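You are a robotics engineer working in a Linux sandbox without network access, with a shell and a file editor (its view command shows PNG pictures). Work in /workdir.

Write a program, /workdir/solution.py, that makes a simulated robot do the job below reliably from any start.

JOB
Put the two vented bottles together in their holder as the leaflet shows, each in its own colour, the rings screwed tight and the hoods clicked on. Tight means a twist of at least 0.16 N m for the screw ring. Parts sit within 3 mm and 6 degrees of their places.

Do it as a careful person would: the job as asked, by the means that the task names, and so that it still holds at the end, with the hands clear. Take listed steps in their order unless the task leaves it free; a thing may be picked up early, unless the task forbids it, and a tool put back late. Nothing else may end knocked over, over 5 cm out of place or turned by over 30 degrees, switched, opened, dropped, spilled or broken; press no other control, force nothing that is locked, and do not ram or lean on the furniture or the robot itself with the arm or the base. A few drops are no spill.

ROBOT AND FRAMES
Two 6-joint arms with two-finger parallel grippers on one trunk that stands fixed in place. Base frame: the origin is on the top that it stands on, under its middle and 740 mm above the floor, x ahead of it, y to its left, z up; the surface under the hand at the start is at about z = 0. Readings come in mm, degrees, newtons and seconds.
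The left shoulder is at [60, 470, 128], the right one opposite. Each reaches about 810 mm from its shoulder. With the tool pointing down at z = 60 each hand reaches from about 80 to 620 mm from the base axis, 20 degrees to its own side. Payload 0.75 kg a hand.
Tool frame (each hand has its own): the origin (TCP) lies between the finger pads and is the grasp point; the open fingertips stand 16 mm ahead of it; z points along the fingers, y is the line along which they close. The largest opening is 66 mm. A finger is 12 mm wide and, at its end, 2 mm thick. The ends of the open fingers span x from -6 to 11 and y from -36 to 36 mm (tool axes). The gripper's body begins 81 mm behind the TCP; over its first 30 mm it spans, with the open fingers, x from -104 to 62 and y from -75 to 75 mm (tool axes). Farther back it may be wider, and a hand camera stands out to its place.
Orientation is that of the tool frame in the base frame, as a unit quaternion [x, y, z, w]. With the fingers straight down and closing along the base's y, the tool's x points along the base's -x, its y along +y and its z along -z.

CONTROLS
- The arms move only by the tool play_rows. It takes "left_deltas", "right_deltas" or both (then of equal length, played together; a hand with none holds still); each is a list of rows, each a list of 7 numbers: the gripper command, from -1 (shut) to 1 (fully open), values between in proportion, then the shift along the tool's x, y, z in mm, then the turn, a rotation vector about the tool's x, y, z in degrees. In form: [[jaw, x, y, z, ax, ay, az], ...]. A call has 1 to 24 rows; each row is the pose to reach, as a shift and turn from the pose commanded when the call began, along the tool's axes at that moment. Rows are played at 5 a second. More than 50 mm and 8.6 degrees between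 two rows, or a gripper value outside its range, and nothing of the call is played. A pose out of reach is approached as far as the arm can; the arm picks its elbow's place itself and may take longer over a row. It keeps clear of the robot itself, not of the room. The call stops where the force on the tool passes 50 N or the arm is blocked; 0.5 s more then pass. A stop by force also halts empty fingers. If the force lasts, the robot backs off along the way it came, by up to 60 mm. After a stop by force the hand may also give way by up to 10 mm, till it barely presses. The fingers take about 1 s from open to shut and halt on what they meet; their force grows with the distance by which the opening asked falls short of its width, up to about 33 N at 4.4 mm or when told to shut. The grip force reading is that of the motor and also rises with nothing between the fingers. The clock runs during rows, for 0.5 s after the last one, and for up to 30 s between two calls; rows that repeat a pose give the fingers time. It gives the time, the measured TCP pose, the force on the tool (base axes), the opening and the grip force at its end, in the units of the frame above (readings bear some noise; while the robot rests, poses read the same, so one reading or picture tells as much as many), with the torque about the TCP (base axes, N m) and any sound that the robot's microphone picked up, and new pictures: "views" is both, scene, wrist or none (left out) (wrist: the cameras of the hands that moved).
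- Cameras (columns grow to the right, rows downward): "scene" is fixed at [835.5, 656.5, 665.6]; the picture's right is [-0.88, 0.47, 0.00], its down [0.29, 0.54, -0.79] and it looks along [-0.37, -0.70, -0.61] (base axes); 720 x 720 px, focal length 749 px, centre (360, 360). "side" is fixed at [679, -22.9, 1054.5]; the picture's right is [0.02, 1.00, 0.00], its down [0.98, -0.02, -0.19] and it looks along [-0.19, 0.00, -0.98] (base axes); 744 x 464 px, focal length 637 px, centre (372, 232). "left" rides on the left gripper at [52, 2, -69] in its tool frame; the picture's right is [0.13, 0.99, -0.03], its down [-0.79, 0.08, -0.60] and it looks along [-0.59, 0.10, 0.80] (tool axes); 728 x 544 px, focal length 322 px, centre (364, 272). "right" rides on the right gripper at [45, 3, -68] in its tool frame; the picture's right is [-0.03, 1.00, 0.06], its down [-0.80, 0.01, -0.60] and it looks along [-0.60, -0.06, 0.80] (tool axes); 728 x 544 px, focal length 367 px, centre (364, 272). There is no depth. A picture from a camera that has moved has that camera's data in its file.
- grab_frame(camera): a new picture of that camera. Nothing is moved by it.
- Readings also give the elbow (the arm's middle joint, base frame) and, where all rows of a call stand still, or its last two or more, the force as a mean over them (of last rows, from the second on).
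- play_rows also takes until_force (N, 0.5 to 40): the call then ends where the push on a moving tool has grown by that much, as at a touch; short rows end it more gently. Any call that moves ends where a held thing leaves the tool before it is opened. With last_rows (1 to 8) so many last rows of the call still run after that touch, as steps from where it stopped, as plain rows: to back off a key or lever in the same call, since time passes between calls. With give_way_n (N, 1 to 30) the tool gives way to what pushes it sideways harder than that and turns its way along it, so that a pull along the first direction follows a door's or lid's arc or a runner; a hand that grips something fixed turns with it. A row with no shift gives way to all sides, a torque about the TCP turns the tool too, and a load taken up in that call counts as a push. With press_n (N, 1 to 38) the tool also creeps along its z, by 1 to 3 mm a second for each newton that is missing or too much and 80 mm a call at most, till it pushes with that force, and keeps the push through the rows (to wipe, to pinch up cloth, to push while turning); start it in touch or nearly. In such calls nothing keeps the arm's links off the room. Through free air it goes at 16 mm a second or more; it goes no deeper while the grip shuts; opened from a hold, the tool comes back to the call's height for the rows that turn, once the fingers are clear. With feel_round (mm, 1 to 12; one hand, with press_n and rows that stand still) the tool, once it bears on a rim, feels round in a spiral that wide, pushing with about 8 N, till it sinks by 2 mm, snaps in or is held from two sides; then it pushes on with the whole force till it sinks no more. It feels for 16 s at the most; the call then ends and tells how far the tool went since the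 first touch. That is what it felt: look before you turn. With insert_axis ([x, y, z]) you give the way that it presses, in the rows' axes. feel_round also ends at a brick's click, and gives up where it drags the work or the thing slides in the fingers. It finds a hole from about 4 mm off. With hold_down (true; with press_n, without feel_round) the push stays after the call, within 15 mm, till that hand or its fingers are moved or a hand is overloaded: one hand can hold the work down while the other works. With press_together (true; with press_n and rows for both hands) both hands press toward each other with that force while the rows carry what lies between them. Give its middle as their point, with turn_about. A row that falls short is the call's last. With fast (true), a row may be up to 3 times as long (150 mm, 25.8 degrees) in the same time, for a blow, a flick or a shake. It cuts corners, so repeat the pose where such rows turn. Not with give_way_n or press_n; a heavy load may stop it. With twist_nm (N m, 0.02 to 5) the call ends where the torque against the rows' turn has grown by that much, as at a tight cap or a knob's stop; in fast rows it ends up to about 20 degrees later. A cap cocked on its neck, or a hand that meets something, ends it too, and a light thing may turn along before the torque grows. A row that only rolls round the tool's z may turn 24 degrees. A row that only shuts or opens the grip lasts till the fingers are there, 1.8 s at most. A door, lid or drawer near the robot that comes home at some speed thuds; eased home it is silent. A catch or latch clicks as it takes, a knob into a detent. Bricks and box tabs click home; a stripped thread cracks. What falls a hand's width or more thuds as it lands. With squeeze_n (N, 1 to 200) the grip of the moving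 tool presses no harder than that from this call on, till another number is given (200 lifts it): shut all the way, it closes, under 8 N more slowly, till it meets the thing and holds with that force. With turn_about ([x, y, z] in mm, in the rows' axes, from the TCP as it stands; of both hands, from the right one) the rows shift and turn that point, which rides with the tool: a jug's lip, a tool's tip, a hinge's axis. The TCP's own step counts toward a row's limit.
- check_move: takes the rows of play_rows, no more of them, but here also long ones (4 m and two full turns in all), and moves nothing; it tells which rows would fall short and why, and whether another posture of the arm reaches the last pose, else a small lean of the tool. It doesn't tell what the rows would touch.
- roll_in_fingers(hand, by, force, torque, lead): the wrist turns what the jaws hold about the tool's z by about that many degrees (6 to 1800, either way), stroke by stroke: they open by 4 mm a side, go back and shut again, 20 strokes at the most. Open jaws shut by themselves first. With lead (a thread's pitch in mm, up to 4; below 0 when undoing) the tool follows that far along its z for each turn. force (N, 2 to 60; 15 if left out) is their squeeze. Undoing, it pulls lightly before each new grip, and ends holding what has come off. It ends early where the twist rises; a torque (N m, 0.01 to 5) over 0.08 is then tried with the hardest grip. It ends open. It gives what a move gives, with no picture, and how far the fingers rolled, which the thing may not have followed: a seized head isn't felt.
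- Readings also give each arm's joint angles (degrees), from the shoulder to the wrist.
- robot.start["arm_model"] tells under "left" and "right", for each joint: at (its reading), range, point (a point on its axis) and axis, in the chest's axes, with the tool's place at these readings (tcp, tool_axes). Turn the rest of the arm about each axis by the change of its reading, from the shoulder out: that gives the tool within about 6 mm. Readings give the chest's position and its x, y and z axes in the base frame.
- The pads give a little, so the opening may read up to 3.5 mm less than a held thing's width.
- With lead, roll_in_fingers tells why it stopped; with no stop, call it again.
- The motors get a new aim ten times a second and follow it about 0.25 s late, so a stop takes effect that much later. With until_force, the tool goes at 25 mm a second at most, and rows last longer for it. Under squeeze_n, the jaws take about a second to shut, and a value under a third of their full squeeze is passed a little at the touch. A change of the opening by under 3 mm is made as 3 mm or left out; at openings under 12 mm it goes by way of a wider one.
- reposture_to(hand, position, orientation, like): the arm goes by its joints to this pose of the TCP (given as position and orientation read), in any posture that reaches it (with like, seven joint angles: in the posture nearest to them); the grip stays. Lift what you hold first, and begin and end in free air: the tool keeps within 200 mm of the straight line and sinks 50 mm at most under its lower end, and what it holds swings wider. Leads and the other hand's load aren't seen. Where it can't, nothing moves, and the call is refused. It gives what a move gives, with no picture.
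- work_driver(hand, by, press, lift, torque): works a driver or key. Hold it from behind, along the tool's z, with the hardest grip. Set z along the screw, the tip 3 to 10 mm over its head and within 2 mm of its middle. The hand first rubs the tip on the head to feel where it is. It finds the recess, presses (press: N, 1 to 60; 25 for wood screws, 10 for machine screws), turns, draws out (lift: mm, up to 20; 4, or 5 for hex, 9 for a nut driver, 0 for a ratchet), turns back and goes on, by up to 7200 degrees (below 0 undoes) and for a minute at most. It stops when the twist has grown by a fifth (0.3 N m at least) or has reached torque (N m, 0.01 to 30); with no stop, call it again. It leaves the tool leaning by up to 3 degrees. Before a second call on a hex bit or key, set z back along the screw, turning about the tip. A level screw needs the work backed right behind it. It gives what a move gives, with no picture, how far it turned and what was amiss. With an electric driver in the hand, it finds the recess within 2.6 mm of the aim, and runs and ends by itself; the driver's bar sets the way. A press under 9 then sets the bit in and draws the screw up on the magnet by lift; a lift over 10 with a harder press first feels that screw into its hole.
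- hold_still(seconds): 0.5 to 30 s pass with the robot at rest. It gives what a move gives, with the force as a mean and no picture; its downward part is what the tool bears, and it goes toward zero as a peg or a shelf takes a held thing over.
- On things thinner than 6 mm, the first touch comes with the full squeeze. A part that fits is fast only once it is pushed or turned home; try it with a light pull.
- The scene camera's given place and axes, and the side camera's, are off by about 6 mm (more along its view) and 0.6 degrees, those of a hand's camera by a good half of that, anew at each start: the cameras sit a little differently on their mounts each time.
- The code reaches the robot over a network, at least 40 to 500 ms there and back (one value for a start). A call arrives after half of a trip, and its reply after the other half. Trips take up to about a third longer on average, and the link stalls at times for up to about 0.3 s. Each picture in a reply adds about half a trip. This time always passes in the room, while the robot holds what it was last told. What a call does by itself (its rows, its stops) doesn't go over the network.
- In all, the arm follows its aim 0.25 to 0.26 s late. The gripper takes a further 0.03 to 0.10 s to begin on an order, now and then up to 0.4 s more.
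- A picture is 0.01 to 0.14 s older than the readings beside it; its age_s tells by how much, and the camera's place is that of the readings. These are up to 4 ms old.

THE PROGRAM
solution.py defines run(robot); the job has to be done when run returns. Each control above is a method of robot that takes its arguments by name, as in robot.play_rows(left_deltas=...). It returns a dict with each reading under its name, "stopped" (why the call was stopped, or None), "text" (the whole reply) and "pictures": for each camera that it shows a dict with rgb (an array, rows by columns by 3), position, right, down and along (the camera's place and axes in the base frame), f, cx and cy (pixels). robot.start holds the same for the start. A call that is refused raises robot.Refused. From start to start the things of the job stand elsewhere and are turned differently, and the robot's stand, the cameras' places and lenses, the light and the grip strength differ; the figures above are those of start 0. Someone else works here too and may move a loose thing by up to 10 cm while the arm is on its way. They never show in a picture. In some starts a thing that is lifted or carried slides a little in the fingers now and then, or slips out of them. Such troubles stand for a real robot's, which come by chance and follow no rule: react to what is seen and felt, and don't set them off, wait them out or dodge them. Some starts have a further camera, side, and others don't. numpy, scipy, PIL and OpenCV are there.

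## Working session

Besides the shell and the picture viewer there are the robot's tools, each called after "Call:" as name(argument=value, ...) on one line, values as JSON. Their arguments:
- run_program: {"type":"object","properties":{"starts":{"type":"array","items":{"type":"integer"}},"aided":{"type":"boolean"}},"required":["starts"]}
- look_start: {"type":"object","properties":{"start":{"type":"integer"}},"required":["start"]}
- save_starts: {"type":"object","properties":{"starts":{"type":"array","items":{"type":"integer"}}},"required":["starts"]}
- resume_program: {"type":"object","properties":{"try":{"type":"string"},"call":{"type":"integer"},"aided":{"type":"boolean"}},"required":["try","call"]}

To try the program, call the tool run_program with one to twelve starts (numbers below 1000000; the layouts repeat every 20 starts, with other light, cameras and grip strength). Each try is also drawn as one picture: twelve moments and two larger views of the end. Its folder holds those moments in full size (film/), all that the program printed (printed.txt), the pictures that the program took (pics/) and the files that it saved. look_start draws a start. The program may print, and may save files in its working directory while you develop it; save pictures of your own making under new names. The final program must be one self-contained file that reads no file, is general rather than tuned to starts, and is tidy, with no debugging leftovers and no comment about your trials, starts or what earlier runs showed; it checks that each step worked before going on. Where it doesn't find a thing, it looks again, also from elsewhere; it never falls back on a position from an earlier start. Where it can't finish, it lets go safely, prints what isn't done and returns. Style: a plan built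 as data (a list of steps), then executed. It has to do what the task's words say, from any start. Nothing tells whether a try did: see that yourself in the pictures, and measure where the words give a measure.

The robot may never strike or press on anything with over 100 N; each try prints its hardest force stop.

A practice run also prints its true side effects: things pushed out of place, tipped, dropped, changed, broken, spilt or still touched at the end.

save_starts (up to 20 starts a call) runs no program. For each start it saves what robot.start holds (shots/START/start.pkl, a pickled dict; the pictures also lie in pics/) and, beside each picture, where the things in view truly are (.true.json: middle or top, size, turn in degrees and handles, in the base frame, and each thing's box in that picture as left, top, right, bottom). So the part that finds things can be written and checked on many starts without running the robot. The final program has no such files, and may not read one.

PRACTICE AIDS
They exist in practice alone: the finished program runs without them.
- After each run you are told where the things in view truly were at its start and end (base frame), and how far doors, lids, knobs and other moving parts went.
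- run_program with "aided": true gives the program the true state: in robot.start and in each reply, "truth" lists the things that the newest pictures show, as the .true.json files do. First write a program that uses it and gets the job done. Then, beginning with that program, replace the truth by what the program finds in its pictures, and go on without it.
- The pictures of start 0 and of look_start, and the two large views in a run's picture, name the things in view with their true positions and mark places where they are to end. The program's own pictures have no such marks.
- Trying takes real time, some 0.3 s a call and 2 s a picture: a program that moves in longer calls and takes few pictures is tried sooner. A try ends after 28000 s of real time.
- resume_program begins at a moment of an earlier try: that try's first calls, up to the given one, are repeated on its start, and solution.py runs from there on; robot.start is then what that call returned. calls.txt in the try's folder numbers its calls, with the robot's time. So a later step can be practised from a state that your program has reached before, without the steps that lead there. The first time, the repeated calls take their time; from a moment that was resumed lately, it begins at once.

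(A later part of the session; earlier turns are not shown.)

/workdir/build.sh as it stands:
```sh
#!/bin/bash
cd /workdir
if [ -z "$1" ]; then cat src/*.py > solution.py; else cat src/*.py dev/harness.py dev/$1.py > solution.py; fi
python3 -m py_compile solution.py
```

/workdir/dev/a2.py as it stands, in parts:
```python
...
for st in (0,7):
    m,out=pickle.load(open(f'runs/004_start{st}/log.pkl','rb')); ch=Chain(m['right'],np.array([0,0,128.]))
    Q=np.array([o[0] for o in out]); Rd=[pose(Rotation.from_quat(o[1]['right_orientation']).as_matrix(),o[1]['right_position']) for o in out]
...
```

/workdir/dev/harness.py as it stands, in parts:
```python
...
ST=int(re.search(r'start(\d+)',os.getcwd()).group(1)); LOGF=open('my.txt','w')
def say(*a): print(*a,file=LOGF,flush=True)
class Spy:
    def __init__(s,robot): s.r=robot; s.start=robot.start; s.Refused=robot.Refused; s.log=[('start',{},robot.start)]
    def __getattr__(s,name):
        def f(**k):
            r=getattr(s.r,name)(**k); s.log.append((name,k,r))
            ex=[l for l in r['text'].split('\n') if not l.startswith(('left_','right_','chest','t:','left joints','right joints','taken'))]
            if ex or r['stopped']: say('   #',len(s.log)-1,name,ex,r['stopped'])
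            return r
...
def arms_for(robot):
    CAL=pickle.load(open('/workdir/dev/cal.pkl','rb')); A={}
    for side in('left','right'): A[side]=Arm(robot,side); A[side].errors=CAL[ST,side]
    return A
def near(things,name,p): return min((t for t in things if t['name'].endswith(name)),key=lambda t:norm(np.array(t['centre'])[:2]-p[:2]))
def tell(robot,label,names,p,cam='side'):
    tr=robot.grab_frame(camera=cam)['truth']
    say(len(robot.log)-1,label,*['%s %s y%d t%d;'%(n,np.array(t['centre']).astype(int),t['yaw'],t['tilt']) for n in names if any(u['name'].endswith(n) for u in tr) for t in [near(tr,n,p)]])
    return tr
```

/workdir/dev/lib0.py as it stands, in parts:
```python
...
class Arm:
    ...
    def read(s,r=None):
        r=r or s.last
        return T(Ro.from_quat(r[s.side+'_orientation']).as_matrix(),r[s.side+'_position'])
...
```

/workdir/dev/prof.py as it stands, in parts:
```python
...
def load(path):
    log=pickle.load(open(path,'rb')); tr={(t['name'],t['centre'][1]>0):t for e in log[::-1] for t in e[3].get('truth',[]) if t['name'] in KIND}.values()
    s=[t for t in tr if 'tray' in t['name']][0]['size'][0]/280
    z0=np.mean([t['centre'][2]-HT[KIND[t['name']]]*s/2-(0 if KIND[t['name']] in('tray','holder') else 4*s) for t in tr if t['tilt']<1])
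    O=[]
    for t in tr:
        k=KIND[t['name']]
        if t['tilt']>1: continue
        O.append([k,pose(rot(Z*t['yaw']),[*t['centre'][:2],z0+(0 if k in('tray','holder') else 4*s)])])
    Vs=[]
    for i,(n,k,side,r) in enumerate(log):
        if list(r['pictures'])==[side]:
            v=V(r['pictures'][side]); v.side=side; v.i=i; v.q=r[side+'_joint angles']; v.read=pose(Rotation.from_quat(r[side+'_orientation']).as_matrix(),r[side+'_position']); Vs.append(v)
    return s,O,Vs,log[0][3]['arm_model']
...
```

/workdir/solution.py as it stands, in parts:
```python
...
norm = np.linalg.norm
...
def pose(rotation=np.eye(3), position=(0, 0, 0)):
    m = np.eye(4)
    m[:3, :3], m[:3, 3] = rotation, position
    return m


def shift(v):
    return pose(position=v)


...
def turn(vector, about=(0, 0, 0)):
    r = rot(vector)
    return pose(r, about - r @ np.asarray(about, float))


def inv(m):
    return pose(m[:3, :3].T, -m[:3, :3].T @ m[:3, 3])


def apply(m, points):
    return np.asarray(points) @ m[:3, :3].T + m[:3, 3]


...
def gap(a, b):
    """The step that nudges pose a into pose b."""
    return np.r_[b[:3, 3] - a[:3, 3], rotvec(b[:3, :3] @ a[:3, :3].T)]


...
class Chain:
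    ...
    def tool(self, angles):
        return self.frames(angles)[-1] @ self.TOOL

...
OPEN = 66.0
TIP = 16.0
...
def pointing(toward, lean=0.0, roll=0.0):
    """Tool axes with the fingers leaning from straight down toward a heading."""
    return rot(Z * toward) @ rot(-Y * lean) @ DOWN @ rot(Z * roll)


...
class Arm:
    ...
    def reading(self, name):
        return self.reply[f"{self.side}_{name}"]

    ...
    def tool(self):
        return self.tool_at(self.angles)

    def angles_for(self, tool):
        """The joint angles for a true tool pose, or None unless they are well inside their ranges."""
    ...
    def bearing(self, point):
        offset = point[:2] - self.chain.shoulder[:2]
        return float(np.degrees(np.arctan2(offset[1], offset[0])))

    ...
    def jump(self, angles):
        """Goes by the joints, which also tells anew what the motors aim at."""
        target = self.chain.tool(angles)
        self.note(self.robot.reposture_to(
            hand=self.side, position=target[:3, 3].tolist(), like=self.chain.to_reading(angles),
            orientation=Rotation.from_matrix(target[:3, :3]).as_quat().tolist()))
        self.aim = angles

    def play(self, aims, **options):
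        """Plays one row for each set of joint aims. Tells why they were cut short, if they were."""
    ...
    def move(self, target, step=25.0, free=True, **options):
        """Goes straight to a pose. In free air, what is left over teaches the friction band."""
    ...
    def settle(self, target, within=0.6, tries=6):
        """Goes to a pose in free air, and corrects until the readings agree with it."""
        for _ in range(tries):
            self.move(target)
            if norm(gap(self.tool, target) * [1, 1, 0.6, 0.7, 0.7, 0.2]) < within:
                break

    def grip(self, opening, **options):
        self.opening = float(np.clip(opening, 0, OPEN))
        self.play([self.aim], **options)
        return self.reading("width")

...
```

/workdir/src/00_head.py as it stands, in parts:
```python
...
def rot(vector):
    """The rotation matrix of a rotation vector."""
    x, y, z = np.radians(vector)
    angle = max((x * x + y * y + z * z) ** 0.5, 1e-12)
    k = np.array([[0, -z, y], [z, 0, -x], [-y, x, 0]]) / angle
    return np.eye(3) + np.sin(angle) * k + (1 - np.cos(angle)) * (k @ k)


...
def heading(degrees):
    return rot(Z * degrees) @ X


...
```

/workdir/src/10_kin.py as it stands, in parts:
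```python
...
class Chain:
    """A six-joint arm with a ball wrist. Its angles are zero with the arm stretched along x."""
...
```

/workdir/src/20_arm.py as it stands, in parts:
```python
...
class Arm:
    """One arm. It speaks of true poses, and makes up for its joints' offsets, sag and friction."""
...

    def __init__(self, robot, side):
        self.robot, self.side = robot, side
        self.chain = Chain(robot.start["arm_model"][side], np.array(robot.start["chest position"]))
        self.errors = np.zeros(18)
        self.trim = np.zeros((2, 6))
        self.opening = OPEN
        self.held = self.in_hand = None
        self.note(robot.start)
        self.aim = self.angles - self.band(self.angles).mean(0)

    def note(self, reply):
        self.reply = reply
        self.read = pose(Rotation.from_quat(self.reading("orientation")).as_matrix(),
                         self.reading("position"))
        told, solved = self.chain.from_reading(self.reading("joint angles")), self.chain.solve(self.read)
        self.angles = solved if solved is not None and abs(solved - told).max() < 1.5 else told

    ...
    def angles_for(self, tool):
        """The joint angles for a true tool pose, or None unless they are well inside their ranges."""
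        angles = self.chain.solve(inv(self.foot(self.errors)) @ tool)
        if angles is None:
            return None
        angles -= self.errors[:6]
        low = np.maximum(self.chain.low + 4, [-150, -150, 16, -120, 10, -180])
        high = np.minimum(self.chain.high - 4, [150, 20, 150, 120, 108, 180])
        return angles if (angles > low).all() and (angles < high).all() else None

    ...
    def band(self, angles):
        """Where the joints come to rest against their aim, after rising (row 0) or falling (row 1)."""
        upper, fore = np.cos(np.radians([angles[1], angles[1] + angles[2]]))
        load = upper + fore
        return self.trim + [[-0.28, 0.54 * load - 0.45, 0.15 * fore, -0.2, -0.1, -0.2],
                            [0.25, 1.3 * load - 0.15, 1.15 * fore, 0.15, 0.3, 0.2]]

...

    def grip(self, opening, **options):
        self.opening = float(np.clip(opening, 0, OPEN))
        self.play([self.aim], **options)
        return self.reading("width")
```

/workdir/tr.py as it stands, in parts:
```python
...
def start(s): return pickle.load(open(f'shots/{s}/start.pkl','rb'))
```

```bash
cd /workdir; cat > dev/show.py <<'E'
import sys,pickle,cv2,numpy as np,glob
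# show.py run cols scale x0,y0,x1,y1 idx...
run=glob.glob(f'runs/{sys.argv[1]}')[0]; log=pickle.load(open(run+'/log.pkl','rb')); cols=int(sys.argv[2]); sc=float(sys.argv[3]); x0,y0,x1,y1=map(int,sys.argv[4].split(','))
ims=[]
for a in sys.argv[5:]:
    i,_,c=a.partition(':'); P=log[int(i)][-1]['pictures']; p=P[c] if c else list(P.values())[0]
    im=np.zeros((y1-y0,x1-x0,3),np.uint8); cr=p['rgb'][y0:y1,x0:x1,::-1]; im[:cr.shape[0],:cr.shape[1]]=cr
    im=cv2.resize(im,None,fx=sc,fy=sc,interpolation=cv2.INTER_CUBIC if sc>1 else cv2.INTER_AREA); cv2.putText(im,a,(3,16),0,.55,(0,255,255),2); ims.append(im)
ims+=[ims[0]*0]*(-len(ims)%cols)
cv2.imwrite('v/a.png',np.vstack([np.hstack(ims[i:i+cols]) for i in range(0,len(ims),cols)]))
E
python3 dev/show.py 005_start0 4 1.1 160,0,560,340 15 19 20 34 50 55 69 70 84 89 97 104; python3 -c "
import pickle
log=pickle.load(open('runs/005_start0/log.pkl','rb'))
print([(i,t['centre'][0]) for i,(n,k,r) in enumerate(log) if r['pictures'] for t in r['truth'] if t['name']=='screw ring' and t['centre'][1]<0])
print([(i,t['centre'][0]) for i,(n,k,r) in enumerate(log) if 100<i<120 for t in r['truth'] if t['name']=='screw ring' and t['centre'][1]<0])
print([(i,t['centre']) for i,(n,k,r) in enumerate(log) if 19<i<28 for t in r['truth'] if t['name']=='vented bottle' and t['centre'][1]<0])
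"
```

```text
[(0, 490.0), (13, 490.0), (15, 490.0), (19, 490.0), (20, 490.0), (28, 490.0), (34, 490.0), (35, 490.0), (48, 490.0), (50, 490.0), (54, 490.0), (55, 490.0), (63, 490.0), (69, 490.0), (70, 490.0), (82, 490.0), (84, 490.0), (89, 490.0), (90, 490.0), (97, 490.0), (103, 490.0), (104, 490.0), (119, 410.0), (121, 410.0), (129, 410.0), (130, 410.0), (139, 410.0)]
[(101, 490.0), (102, 490.0), (103, 490.0), (104, 490.0), (105, 490.0), (106, 490.0), (107, 490.0), (108, 490.0), (109, 428.0), (110, 410.0), (111, 410.0), (112, 410.0), (113, 410.0), (114, 410.0), (115, 410.0), (116, 410.0), (117, 410.0), (118, 410.0), (119, 410.0)]
[(20, [405.0, -58.0, 92.0]), (21, [405.0, -59.0, 81.0]), (22, [404.0, -59.0, 71.0]), (23, [405.0, -59.0, 66.0]), (24, [405.0, -59.0, 64.0]), (25, [406.0, -58.0, 59.0]), (26, [406.0, -57.0, 58.0]), (27, [406.0, -57.0, 58.0])]
```

View /workdir/v/a.png

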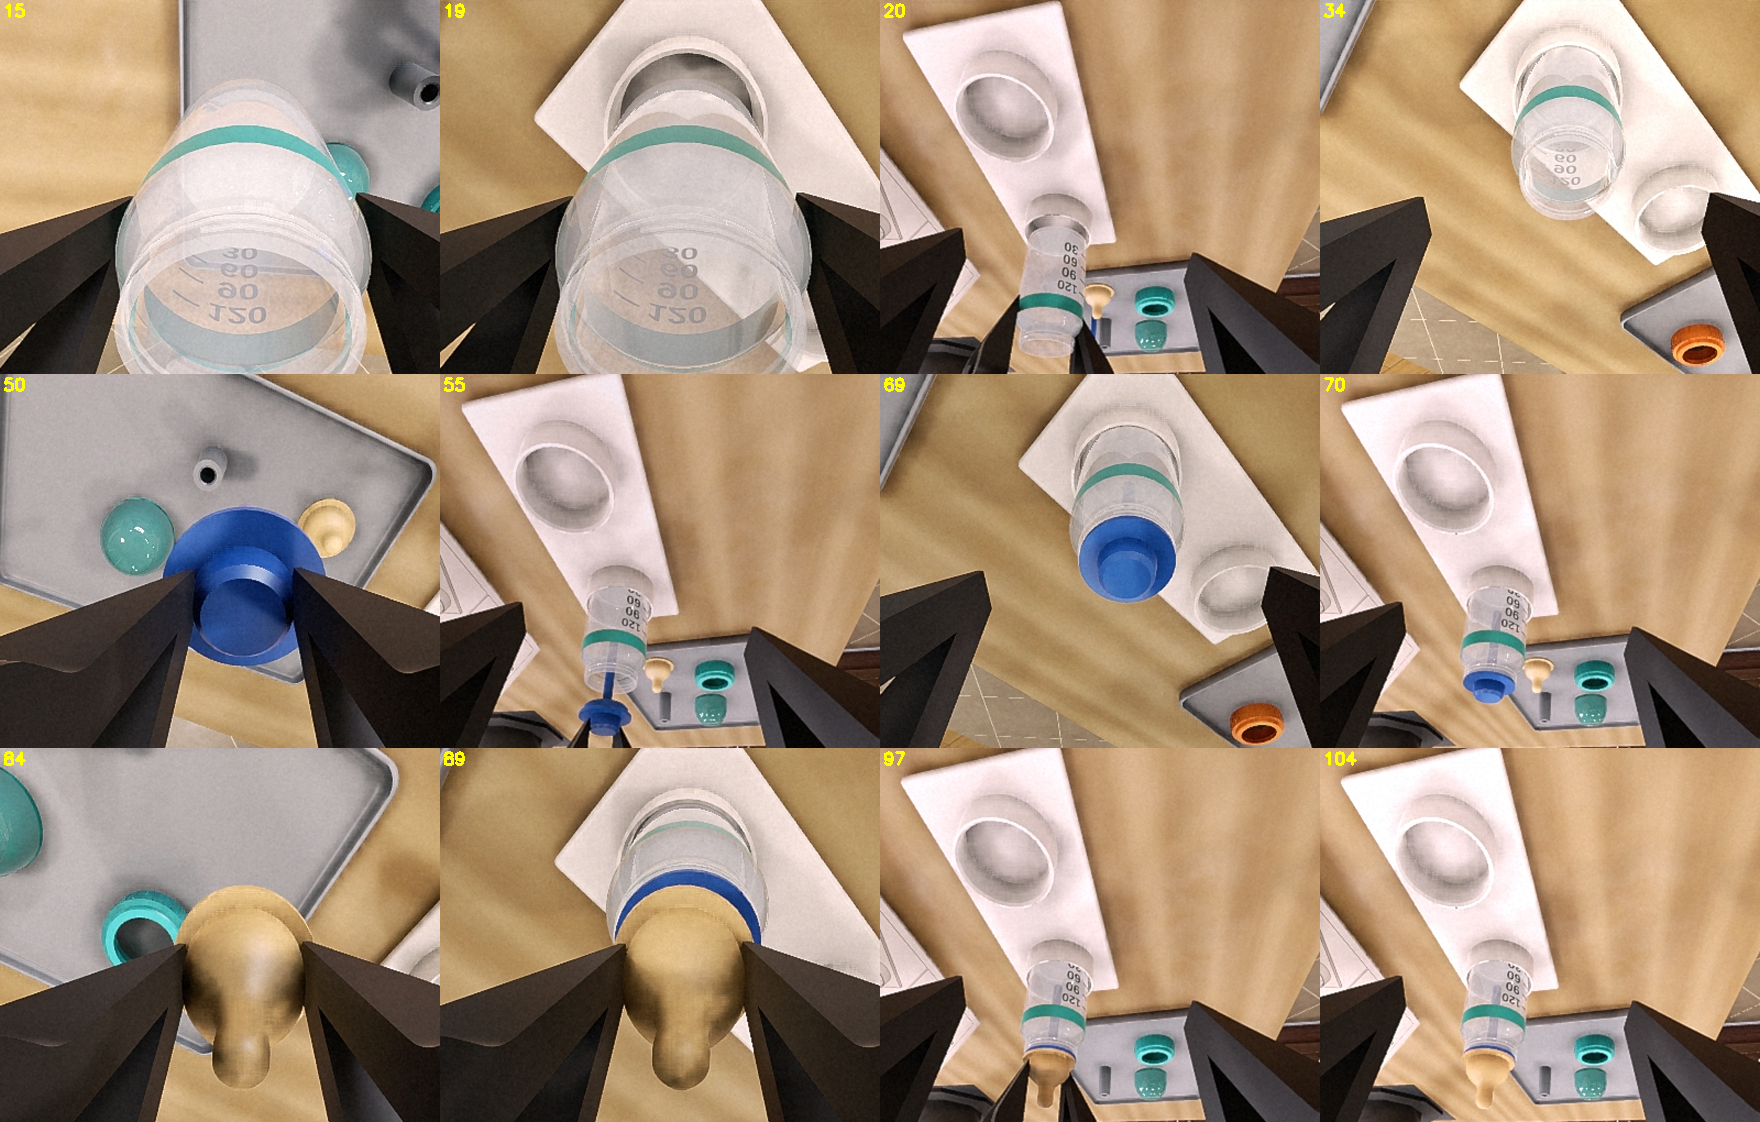

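```bash
cd /workdir
python3 - <<'E'
p='/workdir/dev/harness.py'; s=open(p).read()
s=s.replace("s.start=robot.start;","s.start=dict(robot.start); s.start.setdefault('arm_model',None); s.start['arm_model']=s.start['arm_model'] or pickle.load(open(f'/workdir/shots/{ST%20}/start.pkl','rb'))['arm_model']; s.t0=time.time();").replace("import pickle","import time,pickle").replace("s.log.append((name,k,r))","s.log.append((name,k,r)); r['wall']=time.time()-s.t0")
s+='''def now(robot,names,p):
    tr=robot.log[-1][2]['truth']
    return ' '.join('%s %s y%d t%d;'%(n,np.array(t['centre']).astype(int),t['yaw'],t['tilt']) for n in names if any(u['name'].endswith(n) for u in tr) for t in [near(tr,n,p)])
'''
open(p,'w').write(s)
E
cat > dev/e4.py <<'E'
def experiment(robot):
    A=arms_for(robot); a=A['right']; tr=robot.grab_frame(camera='side')['truth']; z0=.2
    well=np.array([404.5,-59,z0]); name='ring'; tipz=3; N=['ring','vented bottle','holder']
    a.jump(a.angles_for(pose(pointing(30,5),[470,-240,190])))
    for k in range(2):
        p=np.array([*near(tr,name,np.array([450,-330]))['centre'][:2],z0+3.5])
        G=pose(pointing(a.bearing(p),0),p+Z*(tipz+TIP))
        a.move(pose(G[:3,:3],[*p[:2],130])); a.settle(shift(Z*45)@G,1,2); tr=robot.hold_still(seconds=1)['truth']
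        if norm(near(tr,name,p)['centre'][:2]-p[:2])<2: break
        a.move(shift(Z*110)@G); tr=robot.hold_still(seconds=1)['truth']
    a.move(shift(Z*15)@G,8); a.settle(G,1,3)
    w=a.grip(0,squeeze_n=25); say('width',w,a.reading('grasp_force'),gap(G,a.tool))
    a.move(pose(G[:3,:3],[*p[:2],180])); tr2=tell(robot,'lifted',[name],p,'right'); ih=apply(inv(a.tool),near(tr2,name,p)['centre']); say('in hand',ih)
    P=pose(pointing(a.bearing(well),0),well+Z*105)@shift(-ih)
    a.move(shift(Z*60)@P); a.settle(shift(Z*45)@P,1,3); a.settle(shift(Z*30)@P,.6,3); tell(robot,'hover',N,well,'right')
    for dz in (20,14,10,6,3,0,-3):
        a.move(shift(Z*dz)@P,6,free=dz>16); say('  dz',dz,gap(P,a.tool),np.array(a.reading('wrist_force')),now(robot,N,well))
        if a.tool[2,3]-P[2,3]>dz+4: break
    tell(robot,'down',N,well,'left')
    for stroke in range(4):
        for i in range(10):
            if a.aim[5]>130: break
            cut=a.play([a.aim+np.eye(6)[5]*d for d in (8,16,24,32,40,40)]); say(len(robot.log)-1,'roll',a.aim[5].round(1),'lag',(a.aim[5]-a.angles[5]).round(1),'z',a.tool[2,3].round(1),a.reading('ft_torque'),now(robot,N,well))
            h=near(robot.log[-1][2]['truth'],'holder',well)
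            if cut or abs(h['yaw']-93)>5 or a.aim[5]-a.angles[5]>4: tell(robot,'end',N,well,'left'); return
        hold=a.tool; a.move(hold,free=False); a.grip(OPEN); a.move(hold@turn(Z*-140)); a.settle(hold@turn(Z*-200),.8,3); a.grip(0); a.move(shift(-Z*5)@a.tool,free=False)
E
./build.sh e4
```

```text
(no output)
```

Call:
resume_program(try="005_start0", call=102, aided=true)

```text
start 0: the program ran to its end; ended at 294 s after 76 calls; force stops 0; side effects: vb ring teal is still touched; picture: runs/006_start0/film.png
truly, at the start (base frame, mm): twin bottle holder middle [401.0, -3.0, 16.0], turned 92.0 degrees; vented bottle middle [432.0, -402.0, 53.0], turned 85.0 degrees; vent tube middle [399.0, -286.0, 47.0], turned -90.0 degrees; latex teat middle [416.0, -212.0, 24.0], turned -33.0 degrees; vented bottle middle [375.0, 376.0, 53.0], turned -94.0 degrees; vent tube middle [392.0, 269.0, 47.0], turned 108.0 degrees; latex teat middle [369.0, 196.0, 24.0], turned 92.0 degrees; screw ring middle [490.0, -233.0, 14.0], turned -124.0 degrees; bottle hood middle [483.0, -333.0, 24.0], turned 113.0 degrees; screw ring middle [471.0, 233.0, 14.0], turned -98.0 degrees; bottle hood middle [469.0, 374.0, 24.0], turned 67.0 degrees; leaflet middle [185.0, 54.0, 132.0], turned 89.0 degrees; bottle parts tray middle [411.0, 283.0, 24.0], turned 92.0 degrees; bottle parts tray middle [460.0, -300.0, 24.0], turned 95.0 degrees
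truly, at the end (base frame, mm): twin bottle holder middle [405.0, 1.0, 16.0], turned 94.0 degrees; vented bottle middle [408.0, -56.0, 59.0], turned -39.0 degrees; vent tube middle [408.0, -55.0, 79.0], turned 124.0 degrees; latex teat middle [407.0, -56.0, 131.0], turned 167.0 degrees; vented bottle middle [375.0, 376.0, 53.0], turned -94.0 degrees; vent tube middle [392.0, 269.0, 47.0], turned 108.0 degrees; latex teat middle [369.0, 196.0, 24.0], turned 92.0 degrees; screw ring middle [407.0, -56.0, 110.0], turned -145.0 degrees; bottle hood middle [482.0, -333.0, 24.0], turned 113.0 degrees; screw ring middle [471.0, 233.0, 14.0], turned -98.0 degrees; bottle hood middle [469.0, 374.0, 24.0], turned 67.0 degrees; leaflet middle [185.0, 54.0, 132.0], turned 89.0 degrees; bottle parts tray middle [411.0, 283.0, 24.0], turned 92.0 degrees; bottle parts tray middle [460.0, -300.0, 24.0], turned 95.0 degrees
```

```bash
cd /workdir; ls runs; cat $(ls -d runs/* | tail -1)/my.txt
```

```text
002_start0
003_start0
003_start10
003_start5
004_start0
004_start7
005_start0
006_start0
width 51.3 22.8 [ 0.4  0.1 -0.8 -0.1 -0.1 -0.1]
11 lifted ring [ 490 -233  170] y-124 t0;
in hand [ 0.1 -0.1  7.5]
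18 hover ring [405 -58 135] y-102 t0; vented bottle [405 -59  58] y123 t0; holder [403  -1  16] y93 t0;
  dz 20 [-0.0 -0.5 19.9 -0.0 -0.1  0.3] [6.6 8.2 0.7] ring [405 -59 125] y-102 t0; vented bottle [405 -59  58] y123 t0; holder [403  -1  16] y93 t0;
  dz 14 [-0.6 -1.4 10.7 -0.6  0.4  0.2] [-7.3 -6.9 -2.0] ring [405 -60 116] y-102 t1; vented bottle [405 -60  59] y123 t0; holder [403  -1  16] y93 t0;
  dz 10 [ 0.5 -0.4  9.8 -0.1  0.1  0.1] [7.0 8.9 1.4] ring [406 -59 115] y-102 t0; vented bottle [405 -59  58] y123 t0; holder [403  -1  16] y93 t0;
  dz 6 [ 0.5 -0.2  9.8 -0.0 -0.1  0.0] [6.4 6.4 1.7] ring [406 -59 115] y-102 t0; vented bottle [406 -59  58] y123 t0; holder [403  -1  16] y93 t0;
  dz 3 [ 0.5 -0.2  9.7  0.1 -0.2  0.0] [7.6 7.1 5.4] ring [406 -59 115] y-102 t0; vented bottle [406 -59  58] y123 t0; holder [403  -1  16] y93 t0;
24 down ring [406 -59 115] y-102 t0; vented bottle [406 -59  58] y123 t0; holder [403  -1  16] y93 t0;
25 roll 39.4 lag 0.4 z 122.5 [-0.09, -0.06, 0.08] ring [406 -59 115] y-142 t1; vented bottle [406 -59  59] y100 t1; holder [403  -1  16] y93 t0;
26 roll 79.4 lag 0.3 z 122.3 [-0.27, 0.07, 0.08] ring [406 -59 115] y178 t1; vented bottle [406 -58  59] y80 t1; holder [403  -1  16] y93 t0;
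27 roll 119.4 lag 0.2 z 122.2 [-0.16, 0.02, 0.09] ring [405 -59 115] y138 t1; vented bottle [406 -59  59] y56 t1; holder [403  -1  16] y93 t0;
28 roll 159.4 lag 0.3 z 122.2 [-0.14, 0.04, 0.04] ring [405 -59 115] y98 t1; vented bottle [406 -58  59] y33 t1; holder [403  -1  16] y93 t0;
37 roll -1.3 lag 0.6 z 120.7 [-0.23, 0.08, 0.15] ring [407 -59 114] y58 t0; vented bottle [407 -58  58] y32 t0; holder [403  -1  16] y93 t0;
38 roll 38.7 lag 0.7 z 120.5 [-0.46, 0.17, 0.11] ring [407 -59 114] y19 t1; vented bottle [407 -59  59] y32 t1; holder [403  -1  16] y93 t0;
39 roll 78.7 lag 0.7 z 120.3 [-0.48, 0.27, 0.09] ring [407 -60 114] y-21 t1; vented bottle [407 -59  59] y31 t1; holder [403  -1  16] y93 t0;
40 roll 118.7 lag 0.5 z 120.2 [-0.02, -0.03, 0.1] ring [406 -61 114] y-62 t2; vented bottle [406 -60  59] y30 t2; holder [403  -1  16] y93 t0;
41 roll 158.7 lag 0.6 z 119.8 [-0.28, 0.23, 0.11] ring [405 -60 113] y-101 t1; vented bottle [406 -59  59] y29 t1; holder [403  -1  16] y93 t0;
51 roll -1.7 lag 0.5 z 120.4 [-0.11, -0.08, 0.12] ring [407 -59 113] y-142 t1; vented bottle [407 -58  59] y26 t1; holder [403  -1  16] y93 t0;
52 roll 38.3 lag 0.3 z 120.3 [-0.14, -0.08, 0.1] ring [407 -60 113] y178 t1; vented bottle [407 -59  59] y25 t1; holder [403  -1  16] y93 t0;
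53 roll 78.3 lag 0.4 z 120.1 [-0.35, 0.12, 0.13] ring [406 -60 113] y138 t2; vented bottle [406 -59  59] y24 t2; holder [403  -1  16] y93 t0;
54 roll 118.3 lag 0.8 z 119.6 [-0.34, 0.16, 0.13] ring [405 -60 112] y99 t2; vented bottle [406 -59  59] y24 t2; holder [403  -1  16] y93 t0;
55 roll 158.3 lag 0.0 z 119.9 [-0.08, 0.19, 0.1] ring [404 -60 112] y58 t2; vented bottle [406 -59  59] y12 t2; holder [403   0  16] y93 t0;
63 roll -2.2 lag 0.6 z 120.8 [-0.25, 0.25, 0.13] ring [407 -59 111] y18 t1; vented bottle [407 -58  59] y-5 t1; holder [403   0  16] y93 t0;
64 roll 37.8 lag 0.5 z 120.8 [-0.17, -0.05, 0.08] ring [407 -60 111] y-22 t2; vented bottle [407 -59  59] y-16 t1; holder [403   0  16] y93 t0;
65 roll 77.8 lag 0.3 z 120.7 [-0.15, -0.03, 0.13] ring [407 -61 111] y-63 t2; vented bottle [407 -59  59] y-17 t2; holder [403   0  16] y93 t0;
66 roll 117.8 lag 0.5 z 120.6 [-0.25, 0.24, 0.08] ring [406 -61 111] y-102 t3; vented bottle [407 -59  59] y-23 t3; holder [404   0  16] y93 t0;
67 roll 157.8 lag 0.3 z 120.8 [-0.17, 0.18, 0.08] ring [406 -60 111] y-143 t3; vented bottle [408 -58  60] y-37 t3; holder [405   1  16] y94 t0;
```

```bash
cd /workdir; sed -n '100,105p;175,180p' runs/006_start0/calls.txt; python3 -c "
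import pickle
log=pickle.load(open('runs/006_start0/log.pkl','rb'))
print(list(log[0][2]))
print([(i,r.get('t'),round(r['wall'])) for i,(n,k,r) in enumerate(log) if i and i%4==0])
"; python3 dev/show.py 006_start0 3 1.3 160,0,560,360 11 18 24
```

```text
100 142.8 s play_rows
101 144.1 s play_rows
102 145.9 s play_rows
103 146.1 s grab_frame
104 147.5 s reposture_to
105 149.2 s play_rows
175 289.6 s play_rows
176 290.8 s play_rows
177 292.3 s play_rows
178 293.4 s play_rows
['stopped', 'text', 't', 'left_position', 'left_orientation', 'left_wrist_force', 'left_ft_torque', 'left_width', 'left_grasp_force', 'left_joint angles', 'left_elbow', 'right_position', 'right_orientation', 'right_wrist_force', 'right_ft_torque', 'right_width', 'right_grasp_force', 'right_joint angles', 'right_elbow', "right joints allow a turn about the tool's z of", 'chest position', 'chest axes', 'truth', 'pictures', 'arm_model']
[(4, 151.0, 6), (8, 157.2, 11), (12, 165.6, 25), (16, 170.3, 32), (20, 174.6, 40), (24, None, 53), (28, 186.4, 74), (32, 197.8, 87), (36, 205.5, 98), (40, 213.2, 122), (44, 222.9, 142), (48, 232.9, 152), (52, 239.4, 170), (56, 246.3, 193), (60, 260.7, 208), (64, 267.2, 230), (68, 274.1, 258), (72, 288.5, 273), (76, 293.4, 284)]
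```

View /workdir/v/a.png

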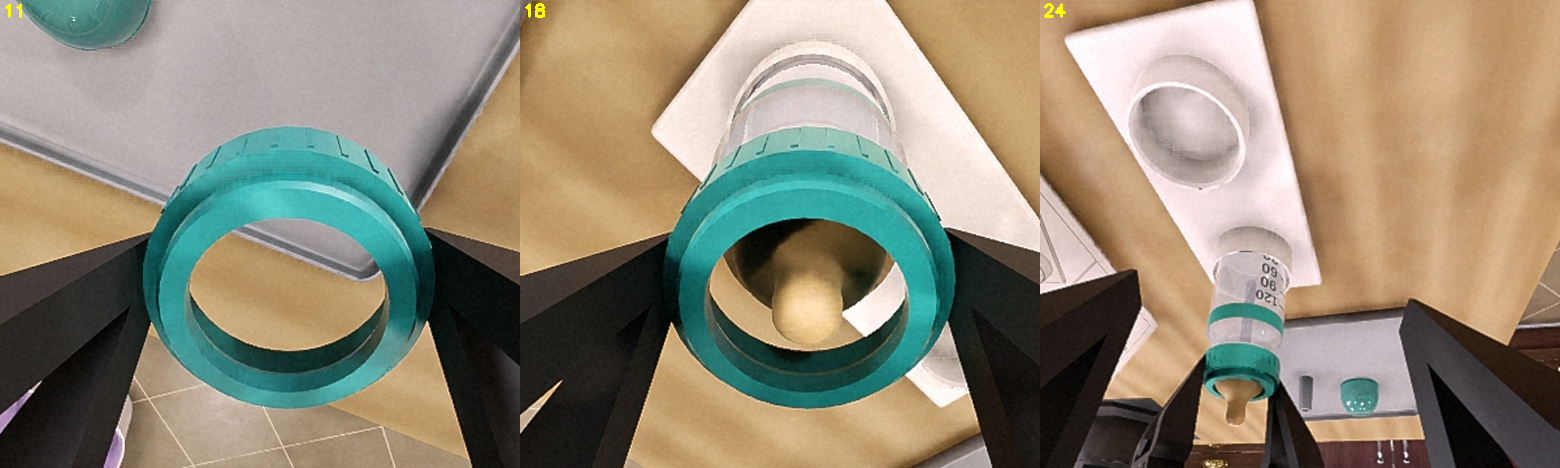

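```bash
cd /workdir; python3 - <<'E'
p='/workdir/src/20_arm.py'; s=open(p).read()
s=s.replace("120, 108, 180","120, 120, 180")
s=s.replace('''
    def __init__(self, robot, side):''','''    STIFFNESS = np.radians([43, 265, 227, 78, 37, 10.4])  # N m for each degree

    def __init__(self, robot, side):''')
s=s.replace('''    def grip(self''','''    def pushing(self, angles, force):
        """The joint aims with which the tool, held up at these angles, exerts a force."""
        frames = self.chain.frames(angles)
        pivots = [self.chain.shoulder] + [frame[:3, 3] for frame in frames[:-1]]
        torques = np.array([np.cross(frames[-1][:3, 3] - pivot, force) @ frame[:3, :3] @ axis / 1000
                            for frame, pivot, axis in zip(frames, pivots, Chain.AXES)])
        return angles + torques / self.STIFFNESS - self.band(angles).mean(0)

    def grip(self''')
open(p,'w').write(s)
E
cat > dev/e5.py <<'E'
def experiment(robot):
    A=arms_for(robot); a=A['right']; a.opening=0; tr=robot.grab_frame(camera='right')['truth']; z0=.2
    well=np.array([405,-59,z0]); N=['ring','vented bottle','holder']; ih=np.array([0,0,7.5]); E6=np.eye(6)[5]
    P=pose(pointing(a.bearing(well),0,0),well+Z*105)@shift(-ih)
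    a.jump(a.angles_for(shift(Z*55)@P)); a.play([a.aim-E6*20*i for i in range(1,9)])
    P=P@turn(Z*-160); a.settle(shift(Z*30)@P,.6,3)
    a.move(shift(Z*18)@P,6); a.move(shift(Z*8)@P,6,free=False)
    for stroke in range(5):
        F=[12,15,20,28,35][stroke]
        q=a.angles_for(shift(Z*(a.tool[2,3]-P[2,3]))@P); t=a.pushing(q,-Z*F); a.play([a.aim+(t-a.aim)*k for k in(.3,.6,1,1,1)])
        say('press',F,a.reading('mean force'),gap(P,a.tool),now(robot,N,well))
        for i in range(5):
            cut=a.play([a.aim+E6*d for d in (16,32,48,64)]); say(len(robot.log)-1,'roll',a.aim[5].round(1),'lag',(a.aim[5]-a.angles[5]).round(1),gap(P,a.tool)[:3],a.reading('ft_torque')[2],now(robot,N,well))
        q=a.angles_for(shift(Z*(a.tool[2,3]-P[2,3]))@P@turn(Z*320)); t=a.pushing(q,-Z*0); a.play([a.aim+(t-a.aim)*k for k in(.3,.6,1,1)])
        a.grip(OPEN); say('open',gap(P,a.tool)[:3],now(robot,N,well)); a.play([a.aim-E6*20*i for i in range(1,17)])
        c=near(robot.log[-1][2]['truth'],'ring',well)['centre']; P=pose(P[:3,:3],[c[0],c[1],P[2,3]])
        a.settle(shift(Z*(c[2]-105))@P,1,2)
        if stroke<4: a.grip(0,squeeze_n=200)
    tell(robot,'end',N,well,'left')
E
./build.sh e5
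```

```text
(no output)
```

Call:
resume_program(try="006_start0", call=119, aided=true)

```text
start 0: the program ran to its end; ended at 277 s after 64 calls; force stops 0; side effects: the hand isn't clear of vb teat teal; picture: runs/007_start0/film.png
truly, at the start (base frame, mm): twin bottle holder middle [401.0, -3.0, 16.0], turned 92.0 degrees; vented bottle middle [432.0, -402.0, 53.0], turned 85.0 degrees; vent tube middle [399.0, -286.0, 47.0], turned -90.0 degrees; latex teat middle [416.0, -212.0, 24.0], turned -33.0 degrees; vented bottle middle [375.0, 376.0, 53.0], turned -94.0 degrees; vent tube middle [392.0, 269.0, 47.0], turned 108.0 degrees; latex teat middle [369.0, 196.0, 24.0], turned 92.0 degrees; screw ring middle [490.0, -233.0, 14.0], turned -124.0 degrees; bottle hood middle [483.0, -333.0, 24.0], turned 113.0 degrees; screw ring middle [471.0, 233.0, 14.0], turned -98.0 degrees; bottle hood middle [469.0, 374.0, 24.0], turned 67.0 degrees; leaflet middle [185.0, 54.0, 132.0], turned 89.0 degrees; bottle parts tray middle [411.0, 283.0, 24.0], turned 92.0 degrees; bottle parts tray middle [460.0, -300.0, 24.0], turned 95.0 degrees
truly, at the end (base frame, mm): twin bottle holder middle [402.0, -2.0, 16.0], turned 92.0 degrees; vented bottle middle [404.0, -59.0, 58.0], turned -129.0 degrees; vent tube middle [404.0, -59.0, 79.0], turned 35.0 degrees; latex teat middle [405.0, -60.0, 130.0], turned 88.0 degrees; vented bottle middle [375.0, 376.0, 53.0], turned -94.0 degrees; vent tube middle [392.0, 269.0, 47.0], turned 108.0 degrees; latex teat middle [369.0, 196.0, 24.0], turned 92.0 degrees; screw ring middle [404.0, -59.0, 110.0], turned -100.0 degrees; bottle hood middle [482.0, -333.0, 24.0], turned 113.0 degrees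; screw ring middle [471.0, 233.0, 14.0], turned -98.0 degrees; bottle hood middle [469.0, 374.0, 24.0], turned 67.0 degrees; leaflet middle [185.0, 54.0, 132.0], turned 89.0 degrees; bottle parts tray middle [411.0, 283.0, 24.0], turned 92.0 degrees; bottle parts tray middle [460.0, -300.0, 24.0], turned 95.0 degrees
```

```bash
cd /workdir; cat $(ls -d runs/* | tail -1)/my.txt | sed 's/vented //'
```

```text
press 12 [-5.89, -6.56, 0.57] [-1.4 -1.9  9.8 -0.8  0.5  0.2] ring [404 -61 115] y58 t1; bottle [405 -61  59] y123 t0; holder [403  -2  16] y93 t0;
10 roll -96.8 lag 0.7 [-1.6 -0.0  9.5] 0.04 ring [404 -59 115] y-6 t1; bottle [405 -60  59] y121 t1; holder [403  -2  16] y93 t0;
11 roll -32.8 lag 0.8 [-1.0 -0.4  9.4] 0.04 ring [405 -59 115] y-69 t2; bottle [404 -61  59] y112 t2; holder [402  -3  16] y92 t0;
12 roll 31.2 lag 0.4 [-1.0 -1.3  8.8] 0.06 ring [404 -60 114] y-134 t1; bottle [404 -61  59] y91 t1; holder [402  -3  16] y92 t0;
13 roll 95.2 lag 0.4 [-1.0 -0.8  8.6] 0.02 ring [404 -59 114] y162 t1; bottle [404 -60  59] y36 t1; holder [402  -3  16] y92 t0;
14 roll 159.2 lag 0.7 [-1.3 -0.7  8.3] 0.07 ring [404 -59 114] y99 t1; bottle [404 -60  59] y-1 t1; holder [402  -3  16] y92 t0;
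open [-0.0  0.9  8.0] ring [405 -59 113] y98 t0; bottle [405 -59  58] y-1 t0; holder [402  -3  16] y92 t0;
press 15 [1.75, 2.11, 13.44] [-0.6 -0.8  7.6 -0.1 -0.0 -0.0] ring [404 -60 113] y98 t0; bottle [404 -60  58] y-1 t0; holder [402  -3  16] y92 t0;
21 roll -96.8 lag 0.8 [-0.5 -1.0  7.3] 0.08 ring [404 -59 113] y35 t0; bottle [404 -60  58] y-1 t0; holder [402  -3  16] y92 t0;
22 roll -32.8 lag 0.8 [-1.0 -1.3  6.6] 0.06 ring [405 -59 112] y-29 t0; bottle [405 -59  58] y-2 t0; holder [402  -3  16] y92 t0;
23 roll 31.2 lag 0.8 [-1.5 -0.8  6.1] 0.06 ring [405 -59 112] y-93 t0; bottle [405 -59  58] y-2 t0; holder [402  -3  16] y92 t0;
24 roll 95.2 lag 0.7 [-1.3  0.5  5.7] 0.07 ring [405 -59 111] y-157 t0; bottle [405 -59  58] y-2 t0; holder [402  -3  16] y92 t0;
25 roll 159.2 lag 0.6 [-0.6  0.4  5.2] 0.11 ring [405 -59 111] y139 t0; bottle [405 -59  58] y-3 t0; holder [402  -3  16] y92 t0;
open [0.4 1.1 4.6] ring [405 -59 111] y138 t0; bottle [405 -59  58] y-3 t0; holder [402  -3  16] y92 t0;
press 20 [0.98, 1.37, 15.72] [ 0.5 -0.4  5.8 -0.0 -0.1 -0.1] ring [405 -60 111] y139 t0; bottle [405 -60  58] y-3 t0; holder [402  -2  16] y92 t0;
32 roll -96.8 lag 0.3 [ 0.6 -1.0  5.2] 0.12 ring [405 -59 110] y75 t0; bottle [405 -59  58] y-3 t0; holder [402  -2  16] y92 t0;
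33 roll -32.8 lag 0.9 [-1.0 -1.5  4.9] 0.25 ring [405 -59 110] y12 t0; bottle [405 -59  58] y-29 t0; holder [402  -2  16] y92 t0;
34 roll 31.2 lag 0.9 [-1.6 -0.1  5.0] 0.3 ring [405 -59 110] y-52 t0; bottle [405 -59  58] y-90 t0; holder [402  -2  16] y92 t0;
35 roll 95.2 lag 1.0 [-2.3  0.7  4.9] 0.21 ring [404 -59 110] y-116 t0; bottle [404 -59  58] y-153 t0; holder [402  -2  16] y92 t0;
36 roll 159.2 lag 0.9 [-0.8  0.7  4.9] 0.16 ring [405 -59 110] y180 t0; bottle [404 -59  58] y143 t0; holder [402  -2  16] y92 t0;
open [0.2 1.7 5.3] ring [405 -59 110] y179 t0; bottle [405 -59  58] y142 t0; holder [402  -2  16] y92 t0;
press 28 [4.69, 4.87, 25.33] [ 0.3 -0.1  4.5 -0.0 -0.3  0.1] ring [405 -59 110] y179 t0; bottle [405 -59  58] y143 t0; holder [402  -2  16] y92 t0;
44 roll -96.8 lag 0.9 [-0.3 -1.1  4.6] 0.24 ring [404 -59 110] y116 t0; bottle [404 -59  58] y81 t0; holder [402  -2  16] y92 t0;
45 roll -32.8 lag 1.1 [-0.7 -1.1  4.6] 0.29 ring [405 -59 110] y52 t0; bottle [405 -59  58] y23 t0; holder [402  -2  16] y92 t0;
46 roll 31.2 lag 0.9 [-1.4 -0.5  4.5] 0.25 ring [405 -59 110] y-12 t0; bottle [405 -59  58] y-40 t0; holder [402  -2  16] y92 t0;
47 roll 95.2 lag 1.1 [-1.7  0.3  4.5] 0.29 ring [405 -59 110] y-76 t0; bottle [405 -59  58] y-104 t0; holder [402  -2  16] y92 t0;
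48 roll 159.2 lag 0.8 [-1.2  0.2  4.6] 0.27 ring [404 -60 110] y-140 t0; bottle [404 -60  58] y-168 t0; holder [402  -2  16] y92 t0;
open [-0.4  1.1  3.7] ring [405 -59 110] y-140 t0; bottle [405 -59  58] y-169 t0; holder [402  -2  16] y92 t0;
press 35 [6.69, 7.67, 33.66] [ 0.8 -0.7  4.0  0.1 -0.3  0.0] ring [405 -60 109] y-140 t0; bottle [405 -60  58] y-169 t0; holder [402  -2  16] y92 t0;
55 roll -96.9 lag 1.0 [ 0.5 -2.0  3.8] 0.3 ring [405 -60 109] y157 t0; bottle [405 -60  58] y128 t0; holder [402  -2  16] y92 t0;
56 roll -32.9 lag 1.1 [-0.5 -2.0  4.0] 0.3 ring [405 -59 109] y93 t0; bottle [406 -59  58] y64 t0; holder [402  -2  16] y92 t0;
57 roll 31.1 lag 1.3 [-2.9 -0.4  3.9] 0.33 ring [404 -59 109] y29 t0; bottle [404 -59  58] y1 t0; holder [402  -2  16] y92 t0;
58 roll 95.1 lag 1.0 [-2.5  0.8  3.8] 0.3 ring [404 -59 109] y-35 t0; bottle [404 -59  58] y-64 t0; holder [402  -2  16] y92 t0;
59 roll 159.1 lag 1.1 [-1.6 -0.1  3.8] 0.33 ring [404 -60 109] y-99 t0; bottle [404 -60  58] y-128 t0; holder [402  -2  16] y92 t0;
open [-0.8 -0.0  4.4] ring [404 -59 110] y-100 t0; bottle [404 -59  58] y-129 t0; holder [402  -2  16] y92 t0;
64 end ring [404 -59 110] y-100 t0; bottle [404 -59  58] y-129 t0; holder [402  -2  16] y92 t0;
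```

```bash
cd /workdir
cat > dev/e6.py <<'E'
def experiment(robot):
    A=arms_for(robot); a=A['right']; a.note(robot.play_rows(right_deltas=[[1,0,0,-d,0,0,0] for d in (15,30,45,60)])); tr=robot.grab_frame(camera='scene')['truth']+robot.grab_frame(camera='right')['truth']; z0=.2
    well=np.array([404.5,-59,z0]); name='hood'; tipz=4; N=['hood','ring','vented bottle','holder']
    a.jump(a.angles_for(pose(pointing(20,0),[470,-330,190])))
    for k in range(2):
        p=np.array([*near(tr,name,np.array([450,-330]))['centre'][:2],z0+3.5])
        G=pose(pointing(a.bearing(p),0),p+Z*(tipz+TIP))
        a.move(pose(G[:3,:3],[*p[:2],130]),views='wrist'); a.settle(shift(Z*45)@G,1,2); tr=robot.hold_still(seconds=1)['truth']
        if norm(near(tr,name,p)['centre'][:2]-p[:2])<2: break
        a.move(shift(Z*110)@G); tr=robot.hold_still(seconds=1)['truth']
    a.move(shift(Z*15)@G,8); a.settle(G,1,3)
    w=a.grip(0,squeeze_n=15); say('width',w,a.reading('grasp_force'),gap(G,a.tool))
    a.move(pose(G[:3,:3],[*p[:2],185])); tr2=tell(robot,'lifted',[name],p,'right'); ih=apply(inv(a.tool),near(tr2,name,p)['centre']); say('in hand',ih)
    P=pose(pointing(a.bearing(well),0),well+Z*135)@shift(-ih)
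    a.move(shift(Z*48)@P); a.settle(shift(Z*42)@P,1,3); a.settle(shift(Z*20)@P,.6,3); tell(robot,'hover',N,well,'right'); tell(robot,'hover',N,well,'left')
    for dz in (10,5,0):
        a.move(shift(Z*dz)@P,6,free=dz>8); say('  dz',dz,gap(P,a.tool),np.array(a.reading('wrist_force')),now(robot,N,well))
    for F in (6,10,14,18,22,26,30,35,0):
        q=a.angles_for(shift(Z*(a.tool[2,3]-P[2,3]))@P); t=a.pushing(q,-Z*F); a.play([a.aim+(t-a.aim)*k for k in(.3,.6,1,1,1)])
        say('press',F,a.reading('mean force'),a.reading('width'),gap(P,a.tool),now(robot,N,well))
    a.grip(OPEN); a.move(shift(Z*50)@P,10); tell(robot,'end',N,well,'right'); tell(robot,'end',N,well,'left')
E
cat > dev/e7.py <<'E'
def experiment(robot):
    A=arms_for(robot); a=A['right']; b=A['left']; tr=robot.start['truth']; N=['holder']
    h=near(tr,'holder',Z); s=h['size'][0]/210; z0=h['centre'][2]-16*s; u=heading(h['yaw']); u*=np.sign(u[1]); c=np.array([*h['centre'][:2],z0]); well=c-57*s*u
    H=pose(np.array([u,np.cross(Z,u),Z]).T,c); H1=pose(rot(Z*90),[428,0,z0])
    br=a.bearing(well); G=pose(pointing(br,10),well+heading(br+90)*29.2*s+Z*(16+TIP))
    a.jump(a.angles_for(shift(Z*150)@G)); a.move(shift(Z*70)@G,views='wrist'); a.settle(shift(Z*25)@G,1,2); a.grip(20); a.move(G,8)
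    say(a.grip(0,squeeze_n=25),gap(G,a.tool),now(robot,N,c))
    a.move(H1@inv(H)@shift(Z*1)@a.tool,10,free=False); say(now(robot,N,c)); a.grip(20); a.move(shift(Z*150)@a.tool,views='wrist'); say(now(robot,N,c)); a.grip(OPEN)
    b.jump(b.angles_for(pose(pointing(-30,10),[450,300,260]))); b.move(pose(pointing(-75,45),[480,150,300]))
    for roll in (0,90,-90):
        a.move(pose(pointing(48,10,roll),[400,-110,130]),rest=2); robot.grab_frame(camera='left')
    for w in (45,25,10):
        a.grip(w,views='wrist'); b.grip(w,views='wrist')
E
./build.sh e6
```

```text
(no output)
```

Call:
resume_program(try="007_start0", call=182, aided=true)

```text
start 0: the program ran to its end; ended at 331 s after 36 calls; force stops 0; side effects: none; picture: runs/008_start0/film.png
truly, at the start (base frame, mm): twin bottle holder middle [401.0, -3.0, 16.0], turned 92.0 degrees; vented bottle middle [432.0, -402.0, 53.0], turned 85.0 degrees; vent tube middle [399.0, -286.0, 47.0], turned -90.0 degrees; latex teat middle [416.0, -212.0, 24.0], turned -33.0 degrees; vented bottle middle [375.0, 376.0, 53.0], turned -94.0 degrees; vent tube middle [392.0, 269.0, 47.0], turned 108.0 degrees; latex teat middle [369.0, 196.0, 24.0], turned 92.0 degrees; screw ring middle [490.0, -233.0, 14.0], turned -124.0 degrees; bottle hood middle [483.0, -333.0, 24.0], turned 113.0 degrees; screw ring middle [471.0, 233.0, 14.0], turned -98.0 degrees; bottle hood middle [469.0, 374.0, 24.0], turned 67.0 degrees; leaflet middle [185.0, 54.0, 132.0], turned 89.0 degrees; bottle parts tray middle [411.0, 283.0, 24.0], turned 92.0 degrees; bottle parts tray middle [460.0, -300.0, 24.0], turned 95.0 degrees
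truly, at the end (base frame, mm): twin bottle holder middle [402.0, -2.0, 16.0], turned 92.0 degrees; vented bottle middle [405.0, -59.0, 58.0], turned -128.0 degrees; vent tube middle [406.0, -59.0, 79.0], turned 35.0 degrees; vented bottle middle [375.0, 376.0, 53.0], turned -94.0 degrees; vent tube middle [392.0, 269.0, 47.0], turned 108.0 degrees; latex teat middle [369.0, 196.0, 24.0], turned 92.0 degrees; screw ring middle [405.0, -59.0, 110.0], turned -100.0 degrees; bottle hood middle [405.0, -59.0, 135.0], turned 145.0 degrees; screw ring middle [471.0, 233.0, 14.0], turned -98.0 degrees; bottle hood middle [469.0, 374.0, 24.0], turned 67.0 degrees; leaflet middle [185.0, 54.0, 132.0], turned 89.0 degrees; bottle parts tray middle [411.0, 283.0, 24.0], turned 92.0 degrees; bottle parts tray middle [460.0, -300.0, 24.0], turned 95.0 degrees
```

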